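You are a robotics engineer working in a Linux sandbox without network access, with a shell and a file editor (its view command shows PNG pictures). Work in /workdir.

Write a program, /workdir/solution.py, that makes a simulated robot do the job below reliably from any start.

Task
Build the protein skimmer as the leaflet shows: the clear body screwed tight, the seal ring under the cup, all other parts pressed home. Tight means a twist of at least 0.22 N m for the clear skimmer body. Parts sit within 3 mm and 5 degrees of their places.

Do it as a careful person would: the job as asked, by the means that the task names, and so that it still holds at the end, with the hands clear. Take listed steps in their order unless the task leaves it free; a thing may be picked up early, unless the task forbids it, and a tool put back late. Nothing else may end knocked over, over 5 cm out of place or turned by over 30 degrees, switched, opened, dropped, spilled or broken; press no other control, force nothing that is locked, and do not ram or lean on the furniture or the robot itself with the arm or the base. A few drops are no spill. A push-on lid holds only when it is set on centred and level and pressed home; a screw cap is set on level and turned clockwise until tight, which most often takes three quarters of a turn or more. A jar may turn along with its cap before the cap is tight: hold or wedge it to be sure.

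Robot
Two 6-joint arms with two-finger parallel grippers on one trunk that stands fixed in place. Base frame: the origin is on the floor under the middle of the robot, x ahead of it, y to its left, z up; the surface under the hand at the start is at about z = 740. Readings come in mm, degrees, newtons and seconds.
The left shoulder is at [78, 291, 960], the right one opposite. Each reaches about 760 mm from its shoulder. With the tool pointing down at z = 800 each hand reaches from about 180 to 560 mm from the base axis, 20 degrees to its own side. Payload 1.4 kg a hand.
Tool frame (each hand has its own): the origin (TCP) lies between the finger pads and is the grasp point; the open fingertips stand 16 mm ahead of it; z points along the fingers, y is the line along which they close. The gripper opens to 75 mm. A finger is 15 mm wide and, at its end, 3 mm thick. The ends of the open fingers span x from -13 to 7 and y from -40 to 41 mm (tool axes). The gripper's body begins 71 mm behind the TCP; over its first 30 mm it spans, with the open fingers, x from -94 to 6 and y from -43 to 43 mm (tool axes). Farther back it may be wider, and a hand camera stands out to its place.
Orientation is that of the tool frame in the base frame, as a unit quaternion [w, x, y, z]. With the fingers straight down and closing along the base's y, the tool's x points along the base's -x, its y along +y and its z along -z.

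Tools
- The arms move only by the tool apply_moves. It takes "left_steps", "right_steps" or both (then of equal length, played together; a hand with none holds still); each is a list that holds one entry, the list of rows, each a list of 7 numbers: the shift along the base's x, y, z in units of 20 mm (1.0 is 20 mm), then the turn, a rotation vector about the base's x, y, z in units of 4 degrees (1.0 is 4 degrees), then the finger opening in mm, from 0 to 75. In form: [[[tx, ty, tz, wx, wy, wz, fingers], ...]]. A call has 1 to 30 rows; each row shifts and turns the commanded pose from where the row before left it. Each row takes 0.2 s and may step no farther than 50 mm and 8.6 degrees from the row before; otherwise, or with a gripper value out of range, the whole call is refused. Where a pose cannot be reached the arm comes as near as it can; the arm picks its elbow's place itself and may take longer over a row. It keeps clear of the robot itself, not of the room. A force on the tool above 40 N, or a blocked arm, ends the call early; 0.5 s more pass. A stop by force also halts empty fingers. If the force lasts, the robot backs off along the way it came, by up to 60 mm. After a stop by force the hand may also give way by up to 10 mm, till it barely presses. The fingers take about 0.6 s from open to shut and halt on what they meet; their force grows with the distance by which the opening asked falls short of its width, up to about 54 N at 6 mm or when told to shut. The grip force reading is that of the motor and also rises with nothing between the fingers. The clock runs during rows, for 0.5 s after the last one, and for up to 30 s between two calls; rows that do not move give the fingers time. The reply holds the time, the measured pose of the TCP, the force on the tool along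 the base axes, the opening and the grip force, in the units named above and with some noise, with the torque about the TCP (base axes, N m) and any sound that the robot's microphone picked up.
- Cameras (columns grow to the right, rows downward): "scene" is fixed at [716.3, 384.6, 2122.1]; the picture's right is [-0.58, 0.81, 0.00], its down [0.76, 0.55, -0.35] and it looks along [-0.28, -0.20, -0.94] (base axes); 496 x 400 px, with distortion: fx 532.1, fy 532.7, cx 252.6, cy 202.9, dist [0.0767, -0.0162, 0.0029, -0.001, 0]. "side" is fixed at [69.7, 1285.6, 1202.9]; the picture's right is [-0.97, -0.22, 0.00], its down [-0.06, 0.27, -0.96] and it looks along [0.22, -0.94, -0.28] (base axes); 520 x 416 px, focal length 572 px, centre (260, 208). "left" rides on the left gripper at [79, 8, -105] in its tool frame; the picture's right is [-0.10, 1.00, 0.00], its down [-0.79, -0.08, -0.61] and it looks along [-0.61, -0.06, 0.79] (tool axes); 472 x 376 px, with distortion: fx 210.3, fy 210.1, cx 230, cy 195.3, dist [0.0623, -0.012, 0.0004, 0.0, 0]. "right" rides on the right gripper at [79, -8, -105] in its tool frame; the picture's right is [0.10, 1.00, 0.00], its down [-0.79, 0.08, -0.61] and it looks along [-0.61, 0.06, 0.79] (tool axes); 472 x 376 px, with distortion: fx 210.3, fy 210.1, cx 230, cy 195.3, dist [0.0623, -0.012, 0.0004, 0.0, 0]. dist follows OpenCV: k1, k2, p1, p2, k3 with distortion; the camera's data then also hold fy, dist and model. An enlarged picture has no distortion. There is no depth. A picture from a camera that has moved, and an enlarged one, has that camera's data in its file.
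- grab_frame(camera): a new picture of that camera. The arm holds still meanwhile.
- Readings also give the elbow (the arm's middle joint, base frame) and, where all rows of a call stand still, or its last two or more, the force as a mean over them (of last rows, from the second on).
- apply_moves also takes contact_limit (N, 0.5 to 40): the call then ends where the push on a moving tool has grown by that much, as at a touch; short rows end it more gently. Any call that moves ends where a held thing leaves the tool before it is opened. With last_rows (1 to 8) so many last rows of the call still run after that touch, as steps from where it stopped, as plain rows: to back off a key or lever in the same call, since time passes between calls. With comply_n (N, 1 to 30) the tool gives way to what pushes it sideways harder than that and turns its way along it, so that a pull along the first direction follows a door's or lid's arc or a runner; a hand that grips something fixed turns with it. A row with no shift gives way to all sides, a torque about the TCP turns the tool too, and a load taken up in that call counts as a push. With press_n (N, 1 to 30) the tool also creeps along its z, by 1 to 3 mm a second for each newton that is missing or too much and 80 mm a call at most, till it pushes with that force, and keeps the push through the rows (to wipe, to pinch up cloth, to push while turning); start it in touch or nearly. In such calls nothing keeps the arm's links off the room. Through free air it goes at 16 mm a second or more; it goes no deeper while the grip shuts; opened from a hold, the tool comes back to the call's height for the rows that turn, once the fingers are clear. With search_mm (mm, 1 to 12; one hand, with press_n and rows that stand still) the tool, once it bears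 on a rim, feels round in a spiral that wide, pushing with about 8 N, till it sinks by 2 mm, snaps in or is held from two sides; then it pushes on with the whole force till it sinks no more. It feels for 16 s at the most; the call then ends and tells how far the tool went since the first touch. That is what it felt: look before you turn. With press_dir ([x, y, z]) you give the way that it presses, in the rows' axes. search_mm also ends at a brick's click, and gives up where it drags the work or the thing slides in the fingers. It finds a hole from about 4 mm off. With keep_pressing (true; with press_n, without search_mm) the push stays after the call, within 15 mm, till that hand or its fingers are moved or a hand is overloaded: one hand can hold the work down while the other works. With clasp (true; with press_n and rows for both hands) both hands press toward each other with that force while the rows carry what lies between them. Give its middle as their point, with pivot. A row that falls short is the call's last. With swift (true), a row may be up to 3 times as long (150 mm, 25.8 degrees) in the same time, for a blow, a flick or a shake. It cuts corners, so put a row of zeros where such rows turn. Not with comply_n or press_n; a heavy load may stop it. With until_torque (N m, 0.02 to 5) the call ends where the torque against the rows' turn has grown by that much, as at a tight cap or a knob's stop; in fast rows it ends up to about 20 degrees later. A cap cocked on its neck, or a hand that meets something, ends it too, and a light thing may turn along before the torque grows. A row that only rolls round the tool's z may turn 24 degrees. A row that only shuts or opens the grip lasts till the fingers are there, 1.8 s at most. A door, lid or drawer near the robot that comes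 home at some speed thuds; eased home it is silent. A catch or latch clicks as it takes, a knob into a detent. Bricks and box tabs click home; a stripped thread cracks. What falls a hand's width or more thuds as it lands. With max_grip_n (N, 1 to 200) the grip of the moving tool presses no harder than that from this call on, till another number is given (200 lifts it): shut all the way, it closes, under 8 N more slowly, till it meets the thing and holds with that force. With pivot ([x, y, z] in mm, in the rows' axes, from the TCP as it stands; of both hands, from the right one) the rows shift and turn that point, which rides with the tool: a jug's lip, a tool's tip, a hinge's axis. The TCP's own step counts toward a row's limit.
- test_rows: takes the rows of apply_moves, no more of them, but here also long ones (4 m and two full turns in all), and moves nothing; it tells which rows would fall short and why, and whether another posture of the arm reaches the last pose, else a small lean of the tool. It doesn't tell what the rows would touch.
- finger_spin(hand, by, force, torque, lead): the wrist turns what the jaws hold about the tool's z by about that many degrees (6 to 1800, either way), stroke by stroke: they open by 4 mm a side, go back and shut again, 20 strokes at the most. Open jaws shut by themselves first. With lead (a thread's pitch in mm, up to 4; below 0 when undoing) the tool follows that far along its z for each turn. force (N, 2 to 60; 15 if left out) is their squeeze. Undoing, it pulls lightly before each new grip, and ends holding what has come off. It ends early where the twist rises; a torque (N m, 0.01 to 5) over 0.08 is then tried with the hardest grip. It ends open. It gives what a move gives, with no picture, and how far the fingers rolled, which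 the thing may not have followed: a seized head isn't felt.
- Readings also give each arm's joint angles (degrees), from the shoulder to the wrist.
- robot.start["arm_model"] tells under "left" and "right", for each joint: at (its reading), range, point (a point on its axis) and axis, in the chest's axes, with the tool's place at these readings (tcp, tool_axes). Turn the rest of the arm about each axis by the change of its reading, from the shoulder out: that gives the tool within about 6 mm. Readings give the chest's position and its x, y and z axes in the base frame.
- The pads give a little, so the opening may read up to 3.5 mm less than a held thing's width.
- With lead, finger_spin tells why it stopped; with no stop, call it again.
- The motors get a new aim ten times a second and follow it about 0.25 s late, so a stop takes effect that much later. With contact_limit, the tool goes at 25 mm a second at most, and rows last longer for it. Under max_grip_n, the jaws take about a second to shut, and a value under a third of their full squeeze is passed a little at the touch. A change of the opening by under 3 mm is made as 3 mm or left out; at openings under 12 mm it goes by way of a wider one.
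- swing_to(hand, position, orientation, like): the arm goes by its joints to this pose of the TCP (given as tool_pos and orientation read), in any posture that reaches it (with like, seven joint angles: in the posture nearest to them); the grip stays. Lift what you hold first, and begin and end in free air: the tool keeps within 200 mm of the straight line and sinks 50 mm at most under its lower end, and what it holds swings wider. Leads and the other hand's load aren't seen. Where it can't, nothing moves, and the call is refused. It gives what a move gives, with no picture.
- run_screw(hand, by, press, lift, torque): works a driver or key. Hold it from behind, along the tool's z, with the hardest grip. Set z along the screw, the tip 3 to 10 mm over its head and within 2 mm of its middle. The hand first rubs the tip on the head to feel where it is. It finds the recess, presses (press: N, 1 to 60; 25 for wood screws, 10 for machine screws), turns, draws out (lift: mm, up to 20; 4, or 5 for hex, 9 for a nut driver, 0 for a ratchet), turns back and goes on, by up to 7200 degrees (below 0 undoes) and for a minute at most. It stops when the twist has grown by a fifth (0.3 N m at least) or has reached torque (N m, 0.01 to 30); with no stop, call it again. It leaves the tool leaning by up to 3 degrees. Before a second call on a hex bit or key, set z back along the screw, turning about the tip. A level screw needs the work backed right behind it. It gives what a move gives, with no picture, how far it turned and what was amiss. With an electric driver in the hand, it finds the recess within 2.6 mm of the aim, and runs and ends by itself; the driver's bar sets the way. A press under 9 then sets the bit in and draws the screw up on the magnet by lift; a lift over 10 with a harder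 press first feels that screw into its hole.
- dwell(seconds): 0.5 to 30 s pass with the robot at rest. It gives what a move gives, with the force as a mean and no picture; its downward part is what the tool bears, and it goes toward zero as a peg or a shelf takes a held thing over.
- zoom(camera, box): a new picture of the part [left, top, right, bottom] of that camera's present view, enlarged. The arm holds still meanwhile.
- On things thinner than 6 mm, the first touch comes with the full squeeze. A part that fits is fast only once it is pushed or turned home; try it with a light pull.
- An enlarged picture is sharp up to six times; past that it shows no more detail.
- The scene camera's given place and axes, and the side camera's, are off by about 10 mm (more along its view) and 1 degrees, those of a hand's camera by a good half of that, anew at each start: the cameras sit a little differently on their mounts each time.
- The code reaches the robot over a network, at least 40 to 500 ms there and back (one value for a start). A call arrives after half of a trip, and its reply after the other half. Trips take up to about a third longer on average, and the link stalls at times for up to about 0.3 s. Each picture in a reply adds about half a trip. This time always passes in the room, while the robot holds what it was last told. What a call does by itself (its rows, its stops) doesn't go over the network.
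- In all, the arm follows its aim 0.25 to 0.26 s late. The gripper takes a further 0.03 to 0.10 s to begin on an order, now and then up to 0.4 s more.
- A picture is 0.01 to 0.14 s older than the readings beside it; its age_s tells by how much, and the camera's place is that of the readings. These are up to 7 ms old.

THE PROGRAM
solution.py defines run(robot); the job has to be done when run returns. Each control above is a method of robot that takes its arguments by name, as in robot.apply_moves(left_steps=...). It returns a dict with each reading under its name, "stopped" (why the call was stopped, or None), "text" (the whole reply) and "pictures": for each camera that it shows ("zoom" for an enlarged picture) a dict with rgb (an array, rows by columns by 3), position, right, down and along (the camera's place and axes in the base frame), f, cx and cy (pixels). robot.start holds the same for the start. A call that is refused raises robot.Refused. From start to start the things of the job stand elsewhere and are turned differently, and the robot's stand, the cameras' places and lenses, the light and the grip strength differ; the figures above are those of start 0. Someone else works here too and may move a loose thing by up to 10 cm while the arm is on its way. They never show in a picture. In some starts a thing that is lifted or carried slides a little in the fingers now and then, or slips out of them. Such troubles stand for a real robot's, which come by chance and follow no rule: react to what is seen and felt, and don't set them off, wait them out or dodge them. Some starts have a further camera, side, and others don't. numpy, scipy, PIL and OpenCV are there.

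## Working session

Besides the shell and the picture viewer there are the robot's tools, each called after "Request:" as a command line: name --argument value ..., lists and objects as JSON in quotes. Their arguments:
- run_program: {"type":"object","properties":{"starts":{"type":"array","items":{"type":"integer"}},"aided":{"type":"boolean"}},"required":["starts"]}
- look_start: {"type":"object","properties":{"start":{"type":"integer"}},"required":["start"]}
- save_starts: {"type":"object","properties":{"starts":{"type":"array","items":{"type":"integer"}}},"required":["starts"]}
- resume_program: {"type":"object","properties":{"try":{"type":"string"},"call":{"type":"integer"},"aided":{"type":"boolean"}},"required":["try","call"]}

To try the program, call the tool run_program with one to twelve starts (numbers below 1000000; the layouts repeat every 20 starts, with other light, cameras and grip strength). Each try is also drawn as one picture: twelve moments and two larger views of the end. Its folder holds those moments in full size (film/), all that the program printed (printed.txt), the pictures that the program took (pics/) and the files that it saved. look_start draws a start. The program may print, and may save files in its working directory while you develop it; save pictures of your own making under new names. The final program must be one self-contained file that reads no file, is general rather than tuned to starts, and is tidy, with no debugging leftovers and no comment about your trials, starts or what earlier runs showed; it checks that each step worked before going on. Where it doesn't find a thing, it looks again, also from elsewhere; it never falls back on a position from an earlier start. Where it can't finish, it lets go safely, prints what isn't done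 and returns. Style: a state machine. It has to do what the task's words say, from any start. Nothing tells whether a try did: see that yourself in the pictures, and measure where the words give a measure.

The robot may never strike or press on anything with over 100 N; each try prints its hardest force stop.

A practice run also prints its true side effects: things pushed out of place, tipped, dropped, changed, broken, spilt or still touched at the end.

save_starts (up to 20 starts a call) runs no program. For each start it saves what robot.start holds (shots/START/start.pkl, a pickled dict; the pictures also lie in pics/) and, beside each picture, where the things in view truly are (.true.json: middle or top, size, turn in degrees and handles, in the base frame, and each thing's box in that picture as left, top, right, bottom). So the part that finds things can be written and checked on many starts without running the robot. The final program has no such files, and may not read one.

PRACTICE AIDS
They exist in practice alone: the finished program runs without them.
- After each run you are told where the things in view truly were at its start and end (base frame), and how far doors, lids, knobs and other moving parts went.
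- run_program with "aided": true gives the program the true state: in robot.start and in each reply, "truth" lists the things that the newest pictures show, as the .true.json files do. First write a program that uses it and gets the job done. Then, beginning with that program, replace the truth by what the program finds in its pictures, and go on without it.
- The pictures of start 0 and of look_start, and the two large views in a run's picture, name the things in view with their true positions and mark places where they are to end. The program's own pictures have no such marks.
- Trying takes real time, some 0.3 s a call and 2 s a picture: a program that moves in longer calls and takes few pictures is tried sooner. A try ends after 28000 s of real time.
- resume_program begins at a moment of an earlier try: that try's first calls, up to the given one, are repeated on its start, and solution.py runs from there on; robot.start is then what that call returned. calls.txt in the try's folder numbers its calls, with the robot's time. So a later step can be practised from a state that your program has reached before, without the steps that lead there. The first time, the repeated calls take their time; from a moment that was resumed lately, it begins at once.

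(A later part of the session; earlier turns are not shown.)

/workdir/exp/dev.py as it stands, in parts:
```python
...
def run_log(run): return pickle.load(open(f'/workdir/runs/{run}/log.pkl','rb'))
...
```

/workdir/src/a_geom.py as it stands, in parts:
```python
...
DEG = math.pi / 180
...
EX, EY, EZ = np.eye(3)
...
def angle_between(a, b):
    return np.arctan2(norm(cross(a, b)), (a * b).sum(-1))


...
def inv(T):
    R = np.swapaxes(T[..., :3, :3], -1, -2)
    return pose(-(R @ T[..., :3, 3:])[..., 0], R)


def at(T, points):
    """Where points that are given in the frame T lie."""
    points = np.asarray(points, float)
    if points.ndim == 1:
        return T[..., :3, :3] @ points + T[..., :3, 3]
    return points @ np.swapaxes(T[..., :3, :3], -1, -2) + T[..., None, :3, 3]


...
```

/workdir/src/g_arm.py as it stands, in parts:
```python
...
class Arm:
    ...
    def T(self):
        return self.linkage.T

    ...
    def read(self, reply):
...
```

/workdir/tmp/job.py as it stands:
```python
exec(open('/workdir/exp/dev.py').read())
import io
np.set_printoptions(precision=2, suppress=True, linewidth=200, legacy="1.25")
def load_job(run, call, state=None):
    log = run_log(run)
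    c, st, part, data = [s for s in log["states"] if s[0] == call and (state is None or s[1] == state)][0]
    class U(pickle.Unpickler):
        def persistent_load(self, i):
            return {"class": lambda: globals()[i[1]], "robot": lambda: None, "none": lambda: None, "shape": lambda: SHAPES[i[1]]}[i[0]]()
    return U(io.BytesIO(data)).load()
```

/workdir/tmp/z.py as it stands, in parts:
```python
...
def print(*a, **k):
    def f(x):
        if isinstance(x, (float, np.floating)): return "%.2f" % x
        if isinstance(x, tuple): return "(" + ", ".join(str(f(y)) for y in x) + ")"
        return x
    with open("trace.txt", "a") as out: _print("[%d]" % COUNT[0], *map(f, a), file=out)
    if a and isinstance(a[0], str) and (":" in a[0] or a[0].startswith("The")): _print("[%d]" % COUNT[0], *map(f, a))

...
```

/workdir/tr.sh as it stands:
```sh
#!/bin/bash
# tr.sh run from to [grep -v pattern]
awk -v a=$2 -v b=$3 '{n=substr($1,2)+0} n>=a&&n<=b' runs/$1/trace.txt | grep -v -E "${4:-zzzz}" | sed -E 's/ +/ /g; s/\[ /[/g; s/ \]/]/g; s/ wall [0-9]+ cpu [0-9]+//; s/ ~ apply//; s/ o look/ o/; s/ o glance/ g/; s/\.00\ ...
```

View /workdir/tmp/a.png

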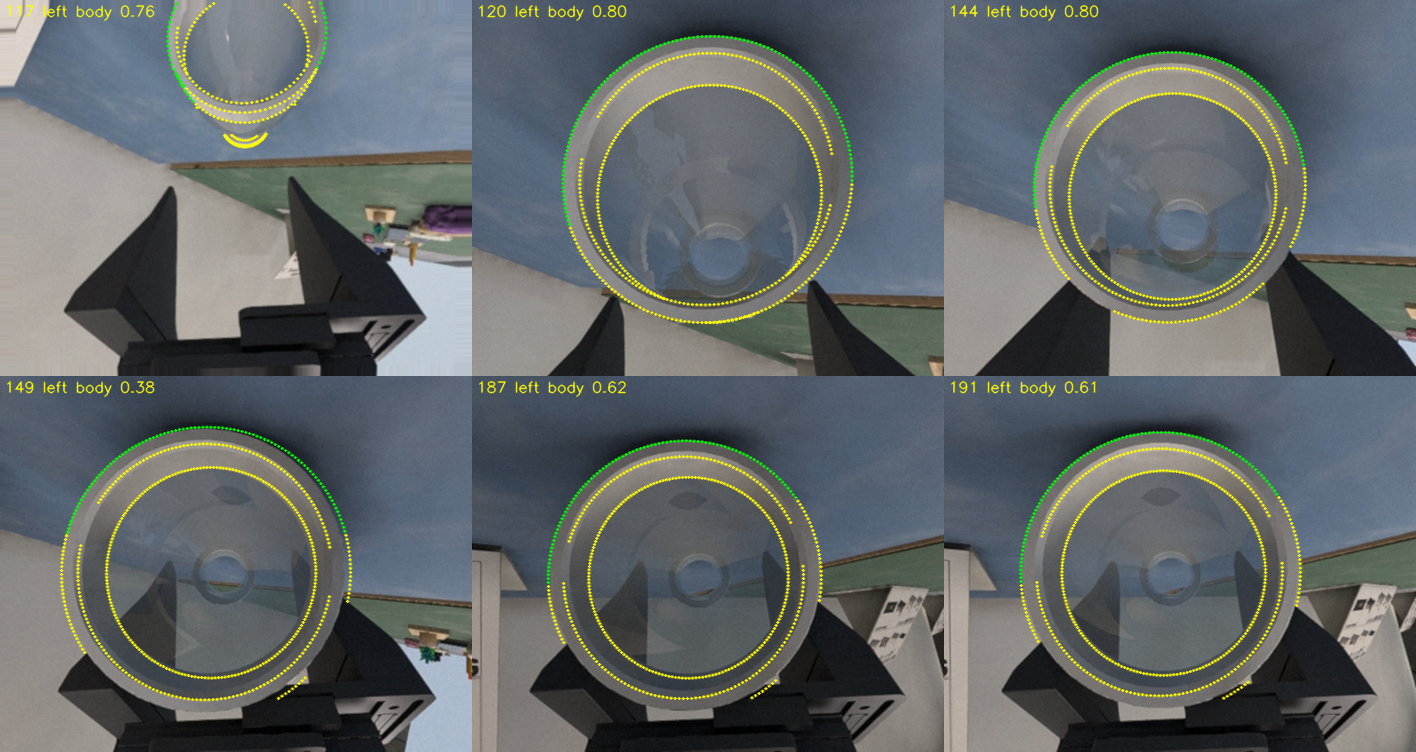

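```bash
cd /workdir && export OMP_NUM_THREADS=1 && ./tr.sh 027_start1 334 343 | cut -c1-200; ./tr.sh 027_start1 384 421 | cut -c1-160; cat > tmp/t1.py <<'E'
exec(open('/workdir/tmp/job.py').read())
log=run_log('027_start1')
for c,st,part,_ in log['states']:
    if part=='ring' and c<421:
        job=load_job('027_start1',c,st); arm=job.arm; r=job.part
        L=inv(r.T)@arm.T
        print(c,st,'ring z',r.T[2,3].round(1),'tilt',r.slant,'tip in ring',at(L,[(-5.2,0,16),(6.7,0,16)]),'lean',(angle_between(L[:3,2],-EZ)/DEG).round(1), L[:3,1])
E
python3 tmp/t1.py
```

```text
[334] l 7 [314.5 31.4 911.7] F [1 -3.3 1.7] M [-0.03 0.02 0.02] w 36.80 54.60  m [3.9 1.32 0.65]
[334] truth [317, 24, 842] 0 12 [774, 909] base [317, 24, 773] 93 0
[334] == screw body left [3.9 1.32 0.65]
[335] l 4 [313 31 910.7] F [-2.7 4.6 5.1] M [-0.3 -0.11 -0.02] w 36.80 54.60  m [5.28 0.23 0.8]
[336] l 23 [314.5 35.7 906.6] F [-0.6 -1.6 7.1] M [0 -0.25 0.66] w 36 51.20  m [5.33 -1.67 1.09]
[337] l 4 [314.8 34.6 907.5] F [-0.1 -0.3 -0.2] M [-0.14 0.05 -0.02] w 36 50.90  m [3.7 -0.7 0.61]
[337] truth [319, 26, 842] 0 -27 [774, 909] base [319, 26, 773] 84 0
[337] == tighten body left [3.7 -0.7 0.61]
[338] l 7 [313.1 34.8 905.6] F [0.6 -0.6 15.3] M [-0.11 -0.02 -0.07] w 36 50.40  m [6.59 -2.69 1.11]
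[339] l 1 [313.8 35.7 905.4] F [1.2 -2.7 16.3] M [0.53 -0.04 0.43] w 36 51.80  m [5.41 -2.83 0.84]
[340] l 7 [315.9 35.5 907.1] F [-4.2 3.5 0] M [-0.35 -0.16 0.05] w 36 51.10  m [2.12 -1.04 0.4]
[340] truth [319, 26, 842] 0 -27 [774, 909] base [319, 26, 773] 84 0
[340] == release body left [2.12 -1.04 0.4]
[341] l 2 [315.4 35.1 907] F [-2.3 3.3 -0.2] M [-0.04 0.06 0.04] w 55.20 0.10  m [2.12 -1.04 0.4]
[342] l 8 [314.4 36.6 950] F [0.8 0.1 -1.4] M [-0.04 0.02 -0.03] w 55.20 0.10  m [2.12 -1.04 0.4]
[343] o left base!missing 0.28/11/332/10.1; body 0.84/1/161/2.8
[343] release: the base is not where it was
[343] truth [319, 26, 842] 0 -27 [774, 909] base [319, 26, 773] 84 0
[343] == recover body left [1.54 0.88 1.18]
[384] r 8 [407.1 -191.6 811.6] F [0.4 -0.2 1.1] M [-0.02 0.01 0.01] w 21.20 0 
[385] r 8 [404.2 -187.5 800] F [-2.3 -1.2 1.5] M [0.02 -0.01 -0.02] w 21.20 0.10 
[386] o right ring 0.88/2/634/1.5
[387] r 8 [408.4 -184.4 780] F [-0.5 0.3 2.1] M [-0.01 0.01 -0.02] w 21.20 0.10 
[387] == close_in ring right [255.5 -132.53 0.75]
[388] r 8 [410.3 -183.9 775.8] F [0.7 0.3 2.3] M [-0.01 0.02 0.03] w 21.20 0.10 
[389] r 8 [409.5 -184 774.9] F [0.4 -0.1 1.1] M [0.02 0.02 0.01] w 21.20 0.10 
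[390] o right ring 0.88/0/602/0.5
[391] r 5 [408.8 -183.8 770.8] F [-1.8 -1.2 1.7] M [0.06 -0.03 0.05] w 21.20 0 
[391] truth [417, -209, 761] 0 -72 [759, 763] base [319, 26, 773] 84 0
[391] == grasp ring right [255.5 -132.52 0.77]
[392] r 2 [407.3 -184.7 769.3] F [-1.2 -0.6 0] M [0.02 -0.04 -0.01] w 5.20 54.60 
[393] r 8 [407.7 -185.2 808.7] F [-2.3 -0.6 -2] M [0.01 -0.05 -0.04] w 5.20 54.80 
[394] o right fingers 0.89/1/106/0.4; ring 0.86/2/144/1.3
[394] truth [415, -208, 800] 1 -73 [797, 802] base [319, 26, 773] 84 0
[394] == line_up ring right [255.49 -94.12 0.92]
[395] r 14 [297.4 38.5 967.8] F [-3.7 -4.6 -2.2] M [0.01 -0.01 -0.02] w 5.20 55.10 
[396] o right fingers 0.94/0/105/0.3; ring 0.90/0/144/0.3
[397] o right base 0.89/1/271/1.7
[398] l 16 [206.3 96.3 1017.9] F [-0.8 -1.1 2.3] M [0.04 0.02 0.08] w 74.80 0.10 
[399] g left base 0.78/1/80/3.1; body 0.80/0/53/0.7; holder 0.82/0/72/0.7; pipe 0.91/0/36/1.6; ring 0.92/1/58/1.5; tube 0.90/0/29/0.7; muffler 0.99/0/46/0.3; li
[400] o right base 0.95/0/140/0.3; body 0.82/0/116/0.4; ring 0.88/1/326/0.6
[401] o left base 0.73/5/120/1.5; body 0.88/4/125/1.2; ring 0.88/3/146/1.4
[402] r 8 [298.2 39.8 929.9] F [3 3.7 4.5] M [-0.05 0.02 0.02] w 5.20 55.10  m [1.07 25.21 0.24]
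[403] r 8 [298.4 40.4 929.9] F [1.6 1.9 4] M [-0.06 0.02 0.05] w 5.20 54.90  m [0.57 25.36 0.42]
[404] o right base 0.90/3/97/1.8; body 0.82/1/165/0.8; ring 0.87/1/559/0.3
[405] o left body 0.83/5/220/0.7; ring 0.78/1/330/0.4
[406] r 8 [296 41.4 929.7] F [0.5 -0.3 1.5] M [-0.02 0.01 0.06] w 5.20 54.60  m [0.81 24.66 0.23]
[407] r 8 [295.8 42.1 929.5] F [-1.1 -0.9 0.8] M [-0.01 0.01 0.03] w 5.20 54.90  m [1.18 24.44 0.23]
[408] r 8 [296 40.8 929.5] F [2.3 1.9 4.1] M [-0.03 0.03 0.02] w 5.20 55.20  m [1.07 24.56 0.15]
[409] o right base 0.95/0/92/0.3; body 0.79/1/155/0.6; ring 0.88/0/563/0.1
[410] o left body 0.87/1/212/0.4; ring 0.78/1/331/0.4
[411] r 8 [298.5 41.4 929.9] F [2 0.6 2.8] M [-0.01 0.05 0.04] w 5.20 55  m [1.43 24.81 0.12]
[412] r 8 [297.2 41.4 930] F [2 3 5.4] M [-0.05 0.01 0.02] w 5.20 55  m [0.31 24.81 0.21]
[413] o right base 0.92/0/91/0.1; body 0.83/0/157/0.3; ring 0.88/0/554/0.1
[414] o left body 0.87/1/216/0.3; ring 0.77/1/338/0.3
[414] truth [318, 26, 918] 1 -33 [916, 920] base [319, 26, 773] 84 0
[414] == slip_on ring right [0.27 24.76 0.17]
[415] r 7 [297.1 41.2 929.5] F [-1.4 -2 5.9] M [-0.12 0.03 0.04] w 5.20 54.70  m [0.06 24.33 0.5]
[415] truth [318, 26, 918] 1 -33 [915, 920] base [319, 26, 773] 84 0
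[415] == release ring right [0.06 24.33 0.5]
[416] r 2 [296.9 41.5 930.7] F [-0.3 0 1] M [-0.02 0.01 -0.02] w 21.20 0.10  m [0.06 24.33 0.5]
[417] r 8 [294.6 32.3 971.8] F [0.5 0.3 -2.3] M [0.04 -0.02 -0.06] w 21.20 0.20  m [0.06 24.33 0.5]
[418] o right base 0.95/2/188/2.2; body 0.80/0/141/0.5; ring 0.46/9/229/5.4
[419] o left base 0.76/1/146/0.6; body 0.81/1/150/0.5; ring 0.52/9/184/3.1
[420] o right base 0.90/1/113/0.3; body 0.86/1/159/0.9; ring 0.52/1/395/0.4
[421] o left body 0.85/2/228/0.7; ring 0.43/2/376/0.4
[421] release: the ring does not sit as it should
[421] truth [318, 26, 904] 17 -33 [893, 914] base [319, 26, 773] 84 0
[421] == recover ring right [0.36 8 4.9]
377 reach ring z 759.1 tilt 1.0394339860184356 tip in ring [[ 202.15 -342.25  251.32]
 [ 201.44 -353.15  246.6 ]] lean 23.4 [-1.    0.06  0.01]
387 close_in ring z 759.2 tilt 0.8148014657636524 tip in ring [[-21.63   4.27   8.64]
 [-22.35  -7.44   6.61]] lean 9.8 [-1.    0.06 -0.  ]
391 grasp ring z 759.2 tilt 0.8330697965680455 tip in ring [[-22.05   5.27  -0.73]
 [-22.71  -6.43  -2.82]] lean 10.1 [-1.    0.06 -0.  ]
394 line_up ring z 797.6 tilt 0.9400493663626034 tip in ring [[-21.45   3.92  -1.39]
 [-22.11  -7.81  -3.26]] lean 9.0 [-1.    0.06 -0.01]
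414 slip_on ring z 916.1 tilt 0.31899470193715307 tip in ring [[-20.82   4.73  -2.2 ]
 [-21.49  -6.98  -4.17]] lean 9.5 [-1.    0.06  0.  ]
415 release ring z 915.7 tilt 0.5635365971280917 tip in ring [[-20.82   4.73  -2.2 ]
 [-21.49  -6.98  -4.17]] lean 9.5 [-1.    0.06  0.  ]
```

```bash
cd /workdir && cat src/d_vision.py src/e_search.py
```

```text
# ------------------------------------------------------------------ pictures and edge fitting

# Colours as multiples of the table's red, green and blue.
COLOURS = np.array([(1, 1, 1), (1, 1, 1), (2.35, 1.7, 1.25), (2.1, 0.36, 0.26), (0.45, 0.33, 0.25),
                    (0.85, 0.68, 0.56), (2.2, 1.3, 0.65), (0.35, 0.62, 1.05), (1.2, 1.12, 1.03),
                    (1.28, 1.17, 1.1), (0.5, 0.37, 0.28)])
FAINT = (UNKNOWN, BLUE_TOP, CLEAR, MILKY)
DARK = 0.1  # what is darker drowns in grain
COLOUR_SPREAD = 0.15 + 0.02 * np.eye(3)  # of a step in colour: shade upsets its lightness far more than its hue
LIGHTNESS = unit(vec(1, 0.6, 0.3))


def shaded(colour, up):
    """The look of faces whose normals point upward by so much."""
    depth = np.where(np.isin(colour, FAINT), 0.1, 0.32)
    return COLOURS[colour] * (1 - depth * (1 - np.maximum(up, -0.4)))[:, None]


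def table_colour(rgb):
    """The usual colour of the bluish pixels."""
    pixels = cv2.blur(rgb, (5, 5))[::4, ::4].reshape(-1, 3).astype(float) + 1
    blueness = pixels[:, 2] / pixels[:, 0]
    usable = (pixels[:, 2] > 35) & (pixels[:, 2] < 1.7 * pixels[:, 1])
    chosen = usable & (blueness > 0.85 * np.percentile(blueness[usable], 90)) if usable.any() else ~usable
    return np.median(pixels[chosen], 0)


class View:
    """A picture as from a pinhole camera at pose T, in multiples of the table's colour."""

    def __init__(self, picture, table=None):
        rgb = np.ascontiguousarray(picture["rgb"])
        self.f, self.centre = picture["f"], vec(picture["cx"], picture["cy"])
        if picture.get("dist") is not None:
            K = np.array([[self.f, 0, self.centre[0]], [0, self.f, self.centre[1]], [0, 0, 1]])
            lens = K.copy()
            lens[1, 1] = picture.get("fy", self.f)
            maps = cv2.initUndistortRectifyMap(lens, np.asarray(picture["dist"], float), None, K,
                                               rgb.shape[1::-1], cv2.CV_32FC1)
            rgb = cv2.remap(rgb, *maps, cv2.INTER_LINEAR, borderMode=cv2.BORDER_REPLICATE)
        u, _, v = np.linalg.svd(np.column_stack([picture["right"], picture["down"], picture["along"]]))
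        self.T = pose(picture["position"], u @ v)
        self.rgb = rgb
        self.size = vec(*rgb.shape[1::-1])
        self.table = table_colour(rgb) if table is None else table
        self.image = (rgb / self.table).astype(np.float32)
        self.blurred = {}

    @property
    def origin(self):
        return self.T[:3, 3]

    def project(self, points):
        p = at(inv(self.T), points)
        return self.centre + self.f * p[..., :2] / np.maximum(p[..., 2:], 1.0)

    def rays(self, pixels):
        p = (np.asarray(pixels, float) - self.centre) / self.f
        return unit(np.concatenate([p, np.ones_like(p[..., :1])], -1)) @ self.T[:3, :3].T

    def on_level(self, pixels, z):
        rays = self.rays(pixels)
        return self.origin + rays * (z - self.origin[2]) / np.minimum(rays[..., 2:], -1e-3)

    def shows(self, pixels, margin=2):
        return ((pixels >= margin) & (pixels <= self.size - 1 - margin)).all(-1)

    def sample(self, pixels, blur):
        if blur not in self.blurred:
            self.blurred[blur] = cv2.GaussianBlur(self.image, (0, 0), blur)
        return cv2.remap(self.blurred[blur], pixels.astype(np.float32), None, cv2.INTER_LINEAR,
                         borderMode=cv2.BORDER_REPLICATE)


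class Outline:
    """The edges of one thing that a view should show, and the change of colour across each."""

    def __init__(self, view, thing, world, spacing=5.0, side=1.5):
        self.view, self.thing = view, thing
        eye = view.origin
        spacing *= norm(thing.origin - eye) / view.f
        parts = [(at(T, p), t @ T[:3, :3].T, np.full(len(p), solid.colour))
                 for solid in thing.shape if solid.fitted for T in [thing.T @ solid.place]
                 for p, t in solid.edges(at(inv(T), eye), spacing)]
        points, tangents, colours = (np.concatenate(c) for c in zip(*parts))
        pixels = view.project(points)
        along = view.project(points + tangents * 0.1) - pixels
        distance = np.linalg.norm(points - eye, axis=1)
        keep = view.shows(pixels) & (np.linalg.norm(along, axis=1) * distance > 0.025 * view.f)
        keep[keep] = cast(world, eye, view.rays(pixels[keep]))[0] > distance[keep] - 0.6
        points, pixels, colours = points[keep], pixels[keep], colours[keep]
        normals = unit(along[keep])[:, ::-1] * vec(-1, 1)
        (_, c0, up0), (_, c1, up1) = (cast(world, eye, view.rays(pixels + s * normals)) for s in (-side, side))
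        a, b = shaded(c0, up0), shaded(c1, up1)
        change = (b - a) / ((a + b) / 2 + DARK)
        unknown = (c0 == UNKNOWN) | (c1 == UNKNOWN) | (c0 == CLEAR) | (c1 == CLEAR)
        faint = np.isin(c0, FAINT) & np.isin(c1, FAINT)
        probe = np.where(faint[:, None], np.sign(change[:, :1]) * LIGHTNESS, change @ np.linalg.inv(COLOUR_SPREAD))
        contrast = (probe * change).sum(1) / np.maximum(norm(change), 1.0)
        clear = colours == CLEAR
        keep = ((c0 == colours) | (c1 == colours)) & (faint | ~clear) & (norm(change) > 0.12)
        keep &= ((c0 != FINGER) & (c1 != FINGER)) | (colours == FINGER)
        self.local, self.normals = at(inv(thing.T), points[keep]), normals[keep]
        self.probe = probe[keep] / contrast[keep, None]
        pale = ((c0 == WHITE) | (c1 == WHITE)) & (c0 != BLUE_TOP) & (c1 != BLUE_TOP)
        self.leniency = np.select([unknown | (c0 == c1), pale], [0.8, 0.4], 0.0)[keep]
        self.trust = np.select([clear, c0 == c1, unknown], [0.3, 0.4, 0.7], 1.0)[keep]

    def __len__(self):
        return len(self.local)

    def points(self):
        return at(self.thing.T, self.local)

    def pixels(self):
        return self.view.project(self.points())

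    def steps(self, pixels, blur, evenly=False):
        """How much of the expected step in colour shows at these pixels (one row for each edge point), and
        how much of any step. Steps count against the colour on the spot, or `evenly` against a row's mean."""
        across = self.normals[:, None] * blur
        a, b = self.view.sample(pixels - across, blur), self.view.sample(pixels + across, blur)
        level = (a + b) / 2 + DARK
        step = (b - a) / (0.55 * (level.mean(1, keepdims=True) if evenly else level))
        return (step * self.probe[:, None]).sum(2), norm(step) / 0.45

    def scores(self, shifts, blur):
        """How well the outline suits the picture when moved by each of these shifts (0 to 1)."""
        if len(self) < 8:
            return np.zeros(len(shifts))
        expected, any_step = self.steps(self.pixels()[:, None] + shifts, blur)
        steps = np.maximum(expected / 0.8, np.minimum(any_step, 1) * (self.leniency[:, None] ** 2))
        return self.trust @ np.minimum(steps, 1) / self.trust.sum()

    def search(self, reach):
        """Finds up to three edges in the picture across from each edge point."""
        pixels = self.pixels()
        offsets = np.arange(-reach - 1, reach + 1.5)
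        line = pixels[:, None] + offsets[:, None] * self.normals[:, None]
        along = self.normals[:, None, ::-1] * vec(1.5, -1.5)
        expected, any_step = np.mean([self.steps(line + k * along, 0.9, True) for k in (-1, 0, 1)], 0)
        steps = np.maximum(expected, any_step * self.leniency[:, None])
        before, middle, after = steps[:, :-2], steps[:, 1:-1], steps[:, 2:]
        strength = np.maximum(np.minimum(expected, 1), np.minimum(any_step, 1) * self.leniency[:, None])[:, 1:-1]
        peaks = np.where((middle > before) & (middle >= after) & (strength > 0.15), strength, 0)
        where = offsets[1:-1] + 0.5 * (before - after) / np.minimum(before - 2 * middle + after, -1e-6)
        best = np.argsort(-peaks * np.exp(-0.5 * (offsets[1:-1] / reach) ** 2), 1)[:, :3]
        self.strength = np.take_along_axis(peaks, best, 1)
        self.found = np.take_along_axis(where, best, 1) + (pixels * self.normals).sum(1)[:, None]

    def misfit(self, slack):
        """Each point's distance from its likeliest edge, and the weight that this deserves."""
        misses = self.found - (self.pixels() * self.normals).sum(1)[:, None]
        weights = self.strength / (1 + (misses / slack) ** 2) ** 2
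        best = weights.argmax(1)[:, None]
        return np.take_along_axis(misses, best, 1)[:, 0], np.take_along_axis(weights, best, 1)[:, 0] * self.trust

    def slopes(self, pivot):
        """Change of each point's place along its normal, in pixels, for a twist of the thing about a pivot."""
        points = self.points()
        p = at(inv(self.view.T), points)
        depth = np.c_[self.normals, -(self.normals * p[:, :2]).sum(1) / p[:, 2]]
        shift = (depth * self.view.f / p[:, 2:]) @ self.view.T[:3, :3].T
        return np.c_[shift, cross(points - pivot, shift)]

    def support(self):
        """The share of the outline that has an edge right on it."""
        if len(self) < 8:
            return 0.0
        misses = self.found - (self.pixels() * self.normals).sum(1)[:, None]
        slack = max(1.3, 0.4 * self.view.f / norm(self.points().mean(0) - self.view.origin))
        met = (np.minimum(self.strength / 0.45, 1) * (np.abs(misses) < slack)).max(1)
        return float(np.average(met, weights=self.trust ** 2))


def spreads(shift, turn, axes=np.eye(3)):
    """The six twists, as columns, that stand for one standard deviation along and about some axes."""
    return np.kron(np.eye(2), axes) * np.r_[np.broadcast_to(shift, 3), np.broadcast_to(turn, 3)]


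class Fit:
    """Moves a thing till its outline lies on a picture's edges; `basis` holds the twists that come cheap."""

    def __init__(self, view, thing, others, basis, pivot, start=np.zeros(6), reaches=(8, 4, 3)):
        ghost = Thing(thing.shape, twisted(thing.T, basis @ start, pivot))
        used, H = start.copy(), np.eye(6)
        for reach in reaches:
            outline = Outline(view, ghost, [ghost] + others)
            if len(outline) < 8:
                break
            outline.search(reach)
            for slack in np.geomspace(reach * 0.7, max(0.9, reach * 0.2), 5):
                misses, weights = outline.misfit(slack)
                J = outline.slopes(pivot + basis[:3] @ used) @ basis
                weights = weights / (1.5 * max(1.0, slack / 2)) ** 2
                H = np.eye(6) + J.T @ (J * weights[:, None])
                used += np.linalg.solve(H, J.T @ (misses * weights) - used)
                ghost.T = twisted(thing.T, basis @ used, pivot)
        self.T, self.twist, self.surprise = ghost.T, basis @ used, float(used @ used)
        self.covariance = basis @ np.linalg.solve(H, basis.T)
        self.support, self.count = outline.support(), len(outline)


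def best_shifts(view, things, others, reach, count=1):
    """The shifts in pixels, up to `reach`, that lay the things' outlines best on the picture."""
    stride = max(1, math.ceil(reach / 14))
    blur = max(0.9, 0.7 * stride)
    grid = np.arange(-math.ceil(reach / stride), math.ceil(reach / stride) + 1) * float(stride)
    shifts = np.stack(np.meshgrid(grid, grid), -1).reshape(-1, 2)
    outlines = [Outline(view, thing, things + others, spacing=8, side=max(1.5, blur)) for thing in things]
    scores = sum(o.scores(shifts, blur) * len(o) for o in outlines)
    scores = (scores * (1 - 0.15 * (shifts ** 2).sum(1) / reach ** 2)).reshape(len(grid), -1).astype(np.float32)
    peaks = np.where(scores >= cv2.dilate(scores, np.ones((5, 5))), scores, -1).ravel()
    order = np.argsort(-peaks)[:count]
    return shifts[order[peaks[order] >= min(0.6 * peaks.max(), peaks.max())]]
# ------------------------------------------------------------------ searching a picture for things

KEY_COLOUR = {"base": BLACK, "holder": WOOD, "leaflet": WHITE, "plate": RED, "body": WHITE, "ring": BLACK,
              "cup": RED, "lid": RED, "pipe": GREY, "knob": RED, "tube": BLUE, "muffler": WHITE}


def stitched(whole, tiles):
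    """One large picture from a camera's whole picture and enlarged parts of it."""
    view = View(whole)
    scale = float(np.median([tile["f"] for tile in tiles])) / view.f
    centre = (view.centre + 0.5) * scale - 0.5
    coarse = cv2.resize(view.rgb, None, fx=scale, fy=scale, interpolation=cv2.INTER_CUBIC).astype(np.float32)
    fine = coarse.copy()
    for tile in tiles:
        s = view.f * scale / tile["f"]
        M = np.c_[s * np.eye(2), centre - s * vec(tile["cx"], tile["cy"])]
        patch = cv2.warpAffine(tile["rgb"].astype(np.float32), M, coarse.shape[1::-1], borderValue=(-1e6,) * 3)
        inside = patch[..., 0] >= 0
        fine[inside] = patch[inside] * coarse[inside].mean(0) / patch[inside].mean(0)
    return {**whole, "rgb": fine.clip(0, 255).astype(np.uint8), "f": view.f * scale, "dist": None,
            "cx": centre[0], "cy": centre[1]}


def ramp(x, low, high):
    return np.clip((x - low) / (high - low), 0, 1)


def likeness(image):
    """For each colour, how much each pixel looks like it (0 to 1)."""
    r, light, b = np.moveaxis(np.log(image + 0.02), -1, 0)
    u, v = r - light, b - light
    warm, red = (u - v) / 2, ramp(np.minimum(u, u + v), 0.07, 0.17)
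    blue = ramp(v, 0.1, 0.18) * ramp(-light, 0.1, 0.25)
    maps = np.zeros((FINGER + 1,) + light.shape, np.float32)
    maps[BLUE_TOP] = ramp(-np.abs(warm), -0.12, -0.07) * ramp(light, -0.6, -0.4) * ramp(-light, -0.45, -0.3)
    maps[WHITE] = ramp(warm, 0.07, 0.13) * ramp(-warm, -0.5, -0.33) * ramp(light, -0.25, 0.1)
    maps[WOOD] = ramp(warm, 0.22, 0.3) * ramp(light, -0.5, -0.1)
    maps[BLACK] = ramp(-light, 0.25, 0.45) * ramp(warm, 0.04, 0.1)
    maps[GREY] = ramp(-light, 0.3, 0.5) * ramp(-warm, -0.25, -0.15) * (1 - blue)
    maps *= 1 - red
    maps[RED], maps[BLUE] = red, blue
    return maps


class Search:
    """Finds things on the table in a view by their colours, and makes sure by their edges."""

    def __init__(self, view):
        self.view = view
        image = cv2.GaussianBlur(view.image, (0, 0), 0.7)
        bare = likeness(image)[BLUE_TOP][..., None] + 1e-3
        wide = (int(view.f / 14) | 1,) * 2
        usual = cv2.blur(cv2.blur((image - 1) * bare, wide), wide)
        usual = 1 + usual / (cv2.blur(cv2.blur(bare, wide), wide)[..., None] + 0.02)
        self.maps = likeness(image / usual)
        bare = cv2.morphologyEx((self.maps[BLUE_TOP] > 0.6).astype(np.uint8), cv2.MORPH_OPEN, np.ones((7, 7)))
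        contours = cv2.findContours(bare, cv2.RETR_EXTERNAL, cv2.CHAIN_APPROX_SIMPLE)[0]
        self.top = cv2.convexHull(max(contours, key=cv2.contourArea))[:, 0] if contours else np.zeros((3, 2), np.int32)

    def near_edge(self):
        """The x at which the table begins."""
        grid = np.stack(np.meshgrid(np.arange(100.0, 500, 4), np.arange(-400.0, 400, 10), [TABLE]), -1)[:, :, 0]
        bare = cv2.remap(self.maps[BLUE_TOP], self.view.project(grid).astype(np.float32), None, cv2.INTER_LINEAR)
        return grid[0, np.cumsum(bare.mean(0) - 0.5).argmin(), 0] + 4

    def patch(self, thing, world, n=28):
        """Pixels on and around a thing, and the colour that each should have."""
        view = self.view
        corners = view.project(at(thing.T, thing.corners()))
        low, high = corners.min(0), corners.max(0)
        pitch = max(1.0, math.sqrt(np.prod(high - low)) / n)
        grid = np.stack(np.meshgrid(*(np.arange(a - 3 * pitch, b + 3 * pitch, pitch) for a, b in zip(low, high))), -1)
        rays = view.rays(grid.reshape(-1, 2))
        far, colour, _ = cast([thing], view.origin, rays, (CLEAR, MILKY))
        own = (colour > BLUE_TOP).reshape(grid.shape[:2]).astype(np.uint8)
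        keep = cv2.dilate(own, np.ones((5, 5))).ravel() > 0
        if world:
            distance, other, _ = cast(world, view.origin, rays)
            keep &= (other <= BLUE_TOP) | (distance > far)
        return grid.reshape(-1, 2)[keep], np.maximum(colour[keep], BLUE_TOP)

    def match(self, pixels, colour, shifts):
        """How well the colours of a patch suit the picture when it is moved by each of these shifts."""
        where = np.rint(pixels + shifts[:, None]).astype(int)
        shown = self.view.shows(where, 0)
        where[~shown] = 0
        values = np.where(shown, self.maps[colour, where[..., 1], where[..., 0]], 0.5)
        kinds = [colour == c for c in np.unique(colour)]
        weights = np.sqrt([kind.sum() for kind in kinds])
        return np.exp(sum(w * np.log(values[:, kind].mean(1) + 0.05) for w, kind in zip(weights, kinds))
                      / max(weights.sum(), 1e-9))

    def seeds(self, name, world):
        """Pixels of a thing's key colour that nothing known accounts for, in groups that lie close together."""
        view = self.view
        stride = max(2, round(view.f / 1200 * (12 if name == "leaflet" else 2.5)))
        area = cv2.dilate(cv2.fillConvexPoly(np.zeros(self.maps.shape[1:], np.uint8), self.top, 1), np.ones((15, 15)))
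        pixels = np.argwhere((self.maps[KEY_COLOUR[name]] * area)[::stride, ::stride] > 0.5)[:, ::-1] * stride
        if len(pixels) and world:
            pixels = pixels[cast(world, view.origin, view.rays(pixels))[1] <= BLUE_TOP]
        cells = np.unique(pixels // (0.09 * view.f), axis=0, return_inverse=True)[1].ravel()
        return [pixels[cells == k] for k in np.unique(cells) if (cells == k).sum() > 2]

    def guesses(self, name, slant, groups, count):
        """The few poses that suit the colours best, for one way to rest."""
        view, found = self.view, []
        yaws = np.arange(-130, -49, 8) if name == "leaflet" else np.arange(0, 360, 6 if name == "body" else 15)
        for seeds in groups:
            spot = view.on_level(seeds.mean(0), TABLE + 20)[:2]
            for yaw in (0,) if name in ROUND and slant % 180 == 0 else yaws:
                thing = Thing(SHAPES[name], resting(name, slant, yaw * DEG, spot))
                pixels, colour = self.patch(thing, [], 32 if name == "body" else 18)
                keyed = pixels[colour == KEY_COLOUR[name]]
                if len(keyed):
                    key = keyed[np.exp(-norm(keyed[:, None] - keyed) / 4).sum(1).argmax()]
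                    scores = self.match(pixels, colour, seeds - key)
                    found.append((scores.max(), self.slid(name, thing.T, seeds[scores.argmax()] - key)))
        distinct = []
        for score, T in sorted(found, key=lambda guess: -guess[0]):
            if score > 0.25 and all(gap(T, other)[0] > 12 or gap(T, other)[1] > 14 * DEG for other in distinct):
                distinct.append(T)
                if len(distinct) == count:
                    break
        return distinct

    def slid(self, name, T, shift):
        """A pose slid along the table so far that the thing's picture moves by so many pixels."""
        start = at(T, middle(name))
        return shifted(T, self.view.on_level(self.view.project(start) + shift, start[2]) - start)

    def rate(self, name, T, world):
        """Settles a guess on the picture's edges; gives its score (0 to 1) and the pose."""
        thing = Thing(SHAPES[name], T)
        if name == "cup":
            reach = 24 * self.view.f / norm(thing.origin - self.view.origin)
            thing.T = self.slid(name, T, best_shifts(self.view, [thing], world, reach)[0])
        turn = 0 if name in ROUND and abs(T[2, 2]) > 0.99 else 10 * DEG
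        fit = Fit(self.view, thing, world, spreads((10, 10, 1.5), (0.5 * DEG, 0.5 * DEG, turn)),
                  at(thing.T, middle(name)), reaches=(20, 10, 4) if name == "leaflet" else (8, 4, 3))
        thing.T = fit.T
        score = fit.support * float(self.match(*self.patch(thing, world), np.zeros((1, 2)))[0])
        if name in ("plate", "lid") and (self.holes(thing.T) > 0.03) != (name == "plate"):
            score *= 0.5
        return score, thing.T

    def holes(self, T):
        """How clearly a disc shows the bubble plate's ring of sixteen holes."""
        angles = np.arange(96) * math.pi / 48
        red = self.view.sample(self.view.project(at(T, heading(angles) * 22.5 + EZ * 4))[None], 0.7)[0, :, 0]
        return abs(np.fft.rfft(red)[16]) / red.sum()

    def find(self, name, world):
        """Scores and poses of a thing, best first. The usual way to rest has the benefit of the doubt."""
        groups, found = self.seeds(name, world), []
        for slant in RESTS[name]:
            usual = slant == RESTS[name][0]
            for T in self.guesses(name, slant, groups, 6 if usual else 3):
                score, T = self.rate(name, T, world)
                found.append((score * (1.0 if usual else 0.75), T))
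        return sorted(found, key=lambda rated: -rated[0])
```

```bash
cd /workdir && cat src/f_belief.py; grep -n -E "^class |^def |    def " src/b_solids.py; sed -n '/^class Thing/,$p' src/b_solids.py; cat tmp/sub.py
```

```text
# ------------------------------------------------------------------ what is believed about poses


class Belief:
    """A Kalman filter over small corrections to everything that is not known exactly."""

    def __init__(self):
        self.P = np.zeros((0, 0))
        self.members = []

    def enlist(self, member, count):
        self.P = np.pad(self.P, (0, count))
        self.members.append(member)
        return slice(len(self.P) - count, len(self.P))

    def learn(self, H, S, mean, covariance):
        """Takes in that H times the corrections, expected to vary by S, has this mean and covariance."""
        K = np.linalg.solve(S, H @ self.P).T
        self.P -= K @ (S - covariance) @ K.T
        self.P = (self.P + self.P.T) / 2
        for member in self.members:
            member.correct(K[member.slots] @ mean)

    def measure(self, H, values, noise):
        self.learn(H, H @ self.P @ H.T + np.diag(np.square(noise)), values, 0.0)

    def restate(self, slots, rows):
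        """Replaces some corrections by linear combinations of all."""
        A = np.eye(len(self.P))
        A[slots] = rows
        self.P = A @ self.P @ A.T


class Frame:
    """A pose that is known only roughly. It rides on its parent, if it has one."""

    def __init__(self, belief, T, parent=None):
        self.belief = belief
        self.slots = belief.enlist(self, 6)
        self.put(T, parent)

    @property
    def T(self):
        return self.parent.T @ self.local if self.parent else self.local

    def put(self, T, parent=None):
        """Sets the pose anew, as exact in the parent's frame."""
        self.parent, self.local = parent, inv(parent.T) @ T if parent else T
        self.belief.P[self.slots] = self.belief.P[:, self.slots] = 0

    def correct(self, step):
        self.local = self.local @ pose(step[:3], rot(step[3:]))

    def own_slope(self, pivot):
        T = self.T
        return moved_pivot(T[:3, 3], pivot) @ np.kron(np.eye(2), T[:3, :3])

    def slope(self, pivot):
        """The twist of this frame about a pivot for each of the filter's corrections."""
        J = self.parent.slope(pivot) if self.parent else np.zeros((6, len(self.belief.P)))
        J[:, self.slots] += self.own_slope(pivot)
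        return J

    def loosen(self, shift, turn, axes=np.eye(3), pivot=None):
        """Allows for an unseen move."""
        B = np.linalg.solve(self.own_slope(self.T[:3, 3] if pivot is None else pivot), spreads(shift, turn, axes))
        self.belief.P[self.slots, self.slots] += B @ B.T

    def hand_over(self, parent):
        """From now on it rides on another parent, or on none."""
        T = self.T
        J = self.slope(T[:3, 3]) - (parent.slope(T[:3, 3]) if parent else 0)
        self.belief.restate(self.slots, np.linalg.solve(self.own_slope(T[:3, 3]), J))
        self.parent, self.local = parent, inv(parent.T) @ T if parent else T

    def doubt(self, other, pivot):
        """The slope and the covariance of this frame's twist against another frame."""
        H = self.slope(pivot) - (other.slope(pivot) if other else 0)
        return H, H @ self.belief.P @ H.T

    def pin(self, T, pivot, shift, turn, axes=np.eye(3), other=None):
        """Takes in that this frame is at T, within these spreads along and about some axes."""
        A = np.kron(np.eye(2), axes.T)
        self.belief.measure(A @ self.doubt(other, pivot)[0], A @ twist_between(self.T, T, pivot),
                            np.diag(spreads(shift, turn)))


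class Part(Frame, Thing):
    """A thing of the job, or one that stands in the way."""

    def __init__(self, belief, name):
        Frame.__init__(self, belief, np.eye(4))
        self.name, self.shape = name, SHAPES.get(name)
        self.found = False

    @property
    def known(self):
        return self.found and (not isinstance(self.parent, Part) or self.parent.known)

    def forget(self):
        self.put(self.T)
        self.found = False

    @property
    def middle(self):
        return at(self.T, middle(self.name))

    @property
    def slant(self):
        return angle_between(self.axis, EZ) / DEG

    def rest_pose(self):
        """The pose in which it would come to rest on the table from where it is."""
        slant = min(RESTS[self.name], key=lambda s: abs(s - self.slant))
        model = resting(self.name, slant, azimuth(self.axis), self.middle[:2])
        T = turned(self.T, turn_onto(self.axis, model[:3, 2]), self.middle)
        return shifted(T, at(model, middle(self.name)) - self.middle)

    def stand(self, T, shift, turn):
        """It has been found resting on the table at about T."""
        self.put(T)
        self.put(self.rest_pose())
        self.found = True
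        self.jostle(shift, turn)

    def jostle(self, shift, turn):
        """Allows for an unseen move along the table."""
        spins = self.name not in ROUND or abs(self.axis[2]) < 0.99
        self.loosen((shift, shift, 0.1), (0.1 * DEG, 0.1 * DEG, turn if spins else 0.1 * DEG), pivot=self.middle)


class Linkage:
    """Where an arm truly is at given joint readings. Its errors: the joints' zeros, the place and tilt of
    its root, the sag of four joints under the hand's weight, and a rest that wanders as the arm moves."""
    ZEROS, SHIFT, TILT, SAG, WANDER = slice(0, 6), slice(6, 9), slice(9, 12), slice(12, 16), slice(16, 22)
    WANDER_SPREAD = np.r_[[2.0] * 3, [0.4 * DEG] * 3]
    HAND_MIDDLE = vec(-40, 0, -100)

    def __init__(self, belief, side, q):
        self.belief, self.side = belief, side
        self.slots = belief.enlist(self, 22)
        self.errors = np.zeros(22)
        self.errors[self.SAG] = vec(2, 2, 9, 12) * DEG
        usual = joints(side, tool_pose(SHOULDER[side] + vec(340, 0, -80), 0.0, 0.0))
        self.usual_levers = 0.0
        self.usual_levers = self.levers(usual)
        B = np.diag(np.r_[vec(1.5, 2.5, 2.5, 5, 4, 4) * DEG, [7] * 3, [DEG] * 3, vec(4, 4, 5, 6) * DEG,
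                          self.WANDER_SPREAD])
        B[self.SHIFT, self.ZEROS] = -jacobian(side, usual)[:3] @ B[self.ZEROS, self.ZEROS]
        belief.P[self.slots, self.slots] = B @ B.T
        self.q, self.T = q, self.chain(q)[0]

    def levers(self, q):
        T, points, axes = chain(self.side, q)
        arms = at(T, self.HAND_MIDDLE)[..., None, :] - points[..., 1:5, :]
        return cross(axes[..., 1:5, :], arms)[..., 2] / -1000 - self.usual_levers

    def joint_errors(self, q):
        errors = self.errors[self.ZEROS] + 0 * q
        errors[..., 1:5] += self.errors[self.SAG] * self.levers(q)
        return errors

    def root(self):
        return twisted(np.eye(4), self.errors[6:12], SHOULDER[self.side])

    def chain(self, q):
        """The tool's true pose, a point on each joint's axis, and these axes."""
        T, points, axes = chain(self.side, q + self.joint_errors(q))
        root, wander = self.root(), self.errors[self.WANDER]
        T = root @ T
        return pose(T[..., :3, 3] + wander[:3], rot(wander[3:]) @ T[..., :3, :3]), at(root, points), axes @ root[:3, :3].T

    def solve(self, T):
        """The joint readings at which the tool truly is at T."""
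        wander = self.errors[self.WANDER]
        true = joints(self.side, inv(self.root()) @ pose(T[..., :3, 3] - wander[:3], rot(-wander[3:]) @ T[..., :3, :3]))
        q = true - self.errors[self.ZEROS]
        for _ in range(2):
            q = true - self.joint_errors(q)
        return q

    def advance(self, q):
        """Takes in new joint readings."""
        before, self.q, self.T = self.T, q, self.chain(q)[0]
        distance, angle = gap(before, self.T)
        kept = math.exp(-distance / 400 - angle / (70 * DEG))
        wander = np.arange(len(self.belief.P))[self.slots][self.WANDER]
        self.belief.P[wander] *= kept
        self.belief.P[:, wander] *= kept
        self.belief.P[wander, wander] += (1 - kept ** 2) * self.WANDER_SPREAD ** 2
        self.errors[self.WANDER] *= kept
        self.T = self.chain(q)[0]

    def correct(self, step):
        self.errors += step
        self.T = self.chain(self.q)[0]

    def slope(self, pivot):
        T, points, axes = self.chain(self.q)
        by_joint = np.vstack([cross(axes, pivot - points).T, axes.T])
        J = np.zeros((6, len(self.belief.P)))
        J[:, self.slots] = np.hstack([by_joint, moved_pivot(SHOULDER[self.side], pivot),
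                                      by_joint[:, 1:5] * self.levers(self.q), moved_pivot(T[:3, 3], pivot)])
        return J
8:def dashes(a, b, spacing):
15:class Lathe:
18:    def __init__(self, colour, profile, place=None, fitted=True):
32:    def edges(self, eye, spacing):
47:    def hits(self, eye, rays):
67:    def distance(self, points):
79:class Block:
82:    def __init__(self, colour, points, rounded=False, fitted=True):
97:    def edges(self, eye, spacing):
107:    def hits(self, eye, rays):
115:    def distance(self, points):
119:class Balls:
123:    def __init__(self, centres, radii):
128:    def hits(self, eye, rays):
135:    def distance(self, points):
139:def box(colour, low, high, rounding=0.0, fitted=True):
149:class Thing:
152:    def __init__(self, shape, T):
156:    def origin(self):
160:    def axis(self):
163:    def corners(self):
168:def cast(things, eye, rays, through=()):
191:def clearance(centres, radii, things, most=60.0):
class Thing:
    """A shape at a pose."""

    def __init__(self, shape, T):
        self.shape, self.T = shape, T

    @property
    def origin(self):
        return self.T[:3, 3]

    @property
    def axis(self):
        return self.T[:3, 2]

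    def corners(self):
        """Points, in its own frame, between which all of it lies."""
        return np.vstack([at(solid.place, solid.points) for solid in self.shape])


def cast(things, eye, rays, through=()):
    """Distance, colour and upward part of the normal where each ray first meets something."""
    with np.errstate(all="ignore"):
        far = np.where(rays[:, 2] < -0.05, (TABLE - 0.5 - eye[2]) / rays[:, 2], np.inf)
        x, y, _ = (eye + rays * far[:, None]).T
        colour = np.where((np.abs(x - 600) < 320) & (np.abs(y) < 560), BLUE_TOP, UNKNOWN)
    up = np.ones(len(rays))
    far = far + 30
    for thing in things:
        for solid in thing.shape:
            if solid.colour in through:
                continue
            T = thing.T @ solid.place
            to = at(T, solid.middle) - eye
            near = np.flatnonzero(to @ to - (rays @ to) ** 2 < solid.bound ** 2)
            if len(near):
                t, normal = solid.hits(at(inv(T), eye), rays[near] @ T[:3, :3])
                first = t < far[near]
                near = near[first]
                far[near], colour[near], up[near] = t[first], solid.colour, normal[first] @ T[2, :3]
    return far, colour, up


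def clearance(centres, radii, things, most=60.0):
    """For stacks of spheres, the least gap between any of a stack and the things; at most `most`."""
    flat, radii = centres.reshape(-1, 3), np.broadcast_to(radii, centres.shape[:-1]).ravel()
    gaps, squares = np.full(len(flat), float(most)), norm(flat) ** 2
    for thing in things:
        for solid in thing.shape:
            T = thing.T @ solid.place
            centre = at(T, solid.middle)
            near = np.flatnonzero(squares - flat @ (2 * centre) + centre @ centre < (radii + solid.bound + most) ** 2)
            if len(near):
                gaps[near] = np.minimum(gaps[near], solid.distance(at(inv(T), flat[near])) - radii[near])
    return gaps.reshape(centres.shape[:-1]).min(-1)
def sub(f,a,b,n=1):
    f='/workdir/src/'+f if '/' not in f else f
    s=open(f).read(); assert s.count(a)>=1,(f,a); open(f,'w').write(s.replace(a,b) if n==0 else s.replace(a,b,n))
def between(f,a,b,new):
    f='/workdir/src/'+f
    s=open(f).read(); i=s.index(a); j=s.index(b,i+1) if b else len(s); open(f,'w').write(s[:i]+new+s[j:])
```

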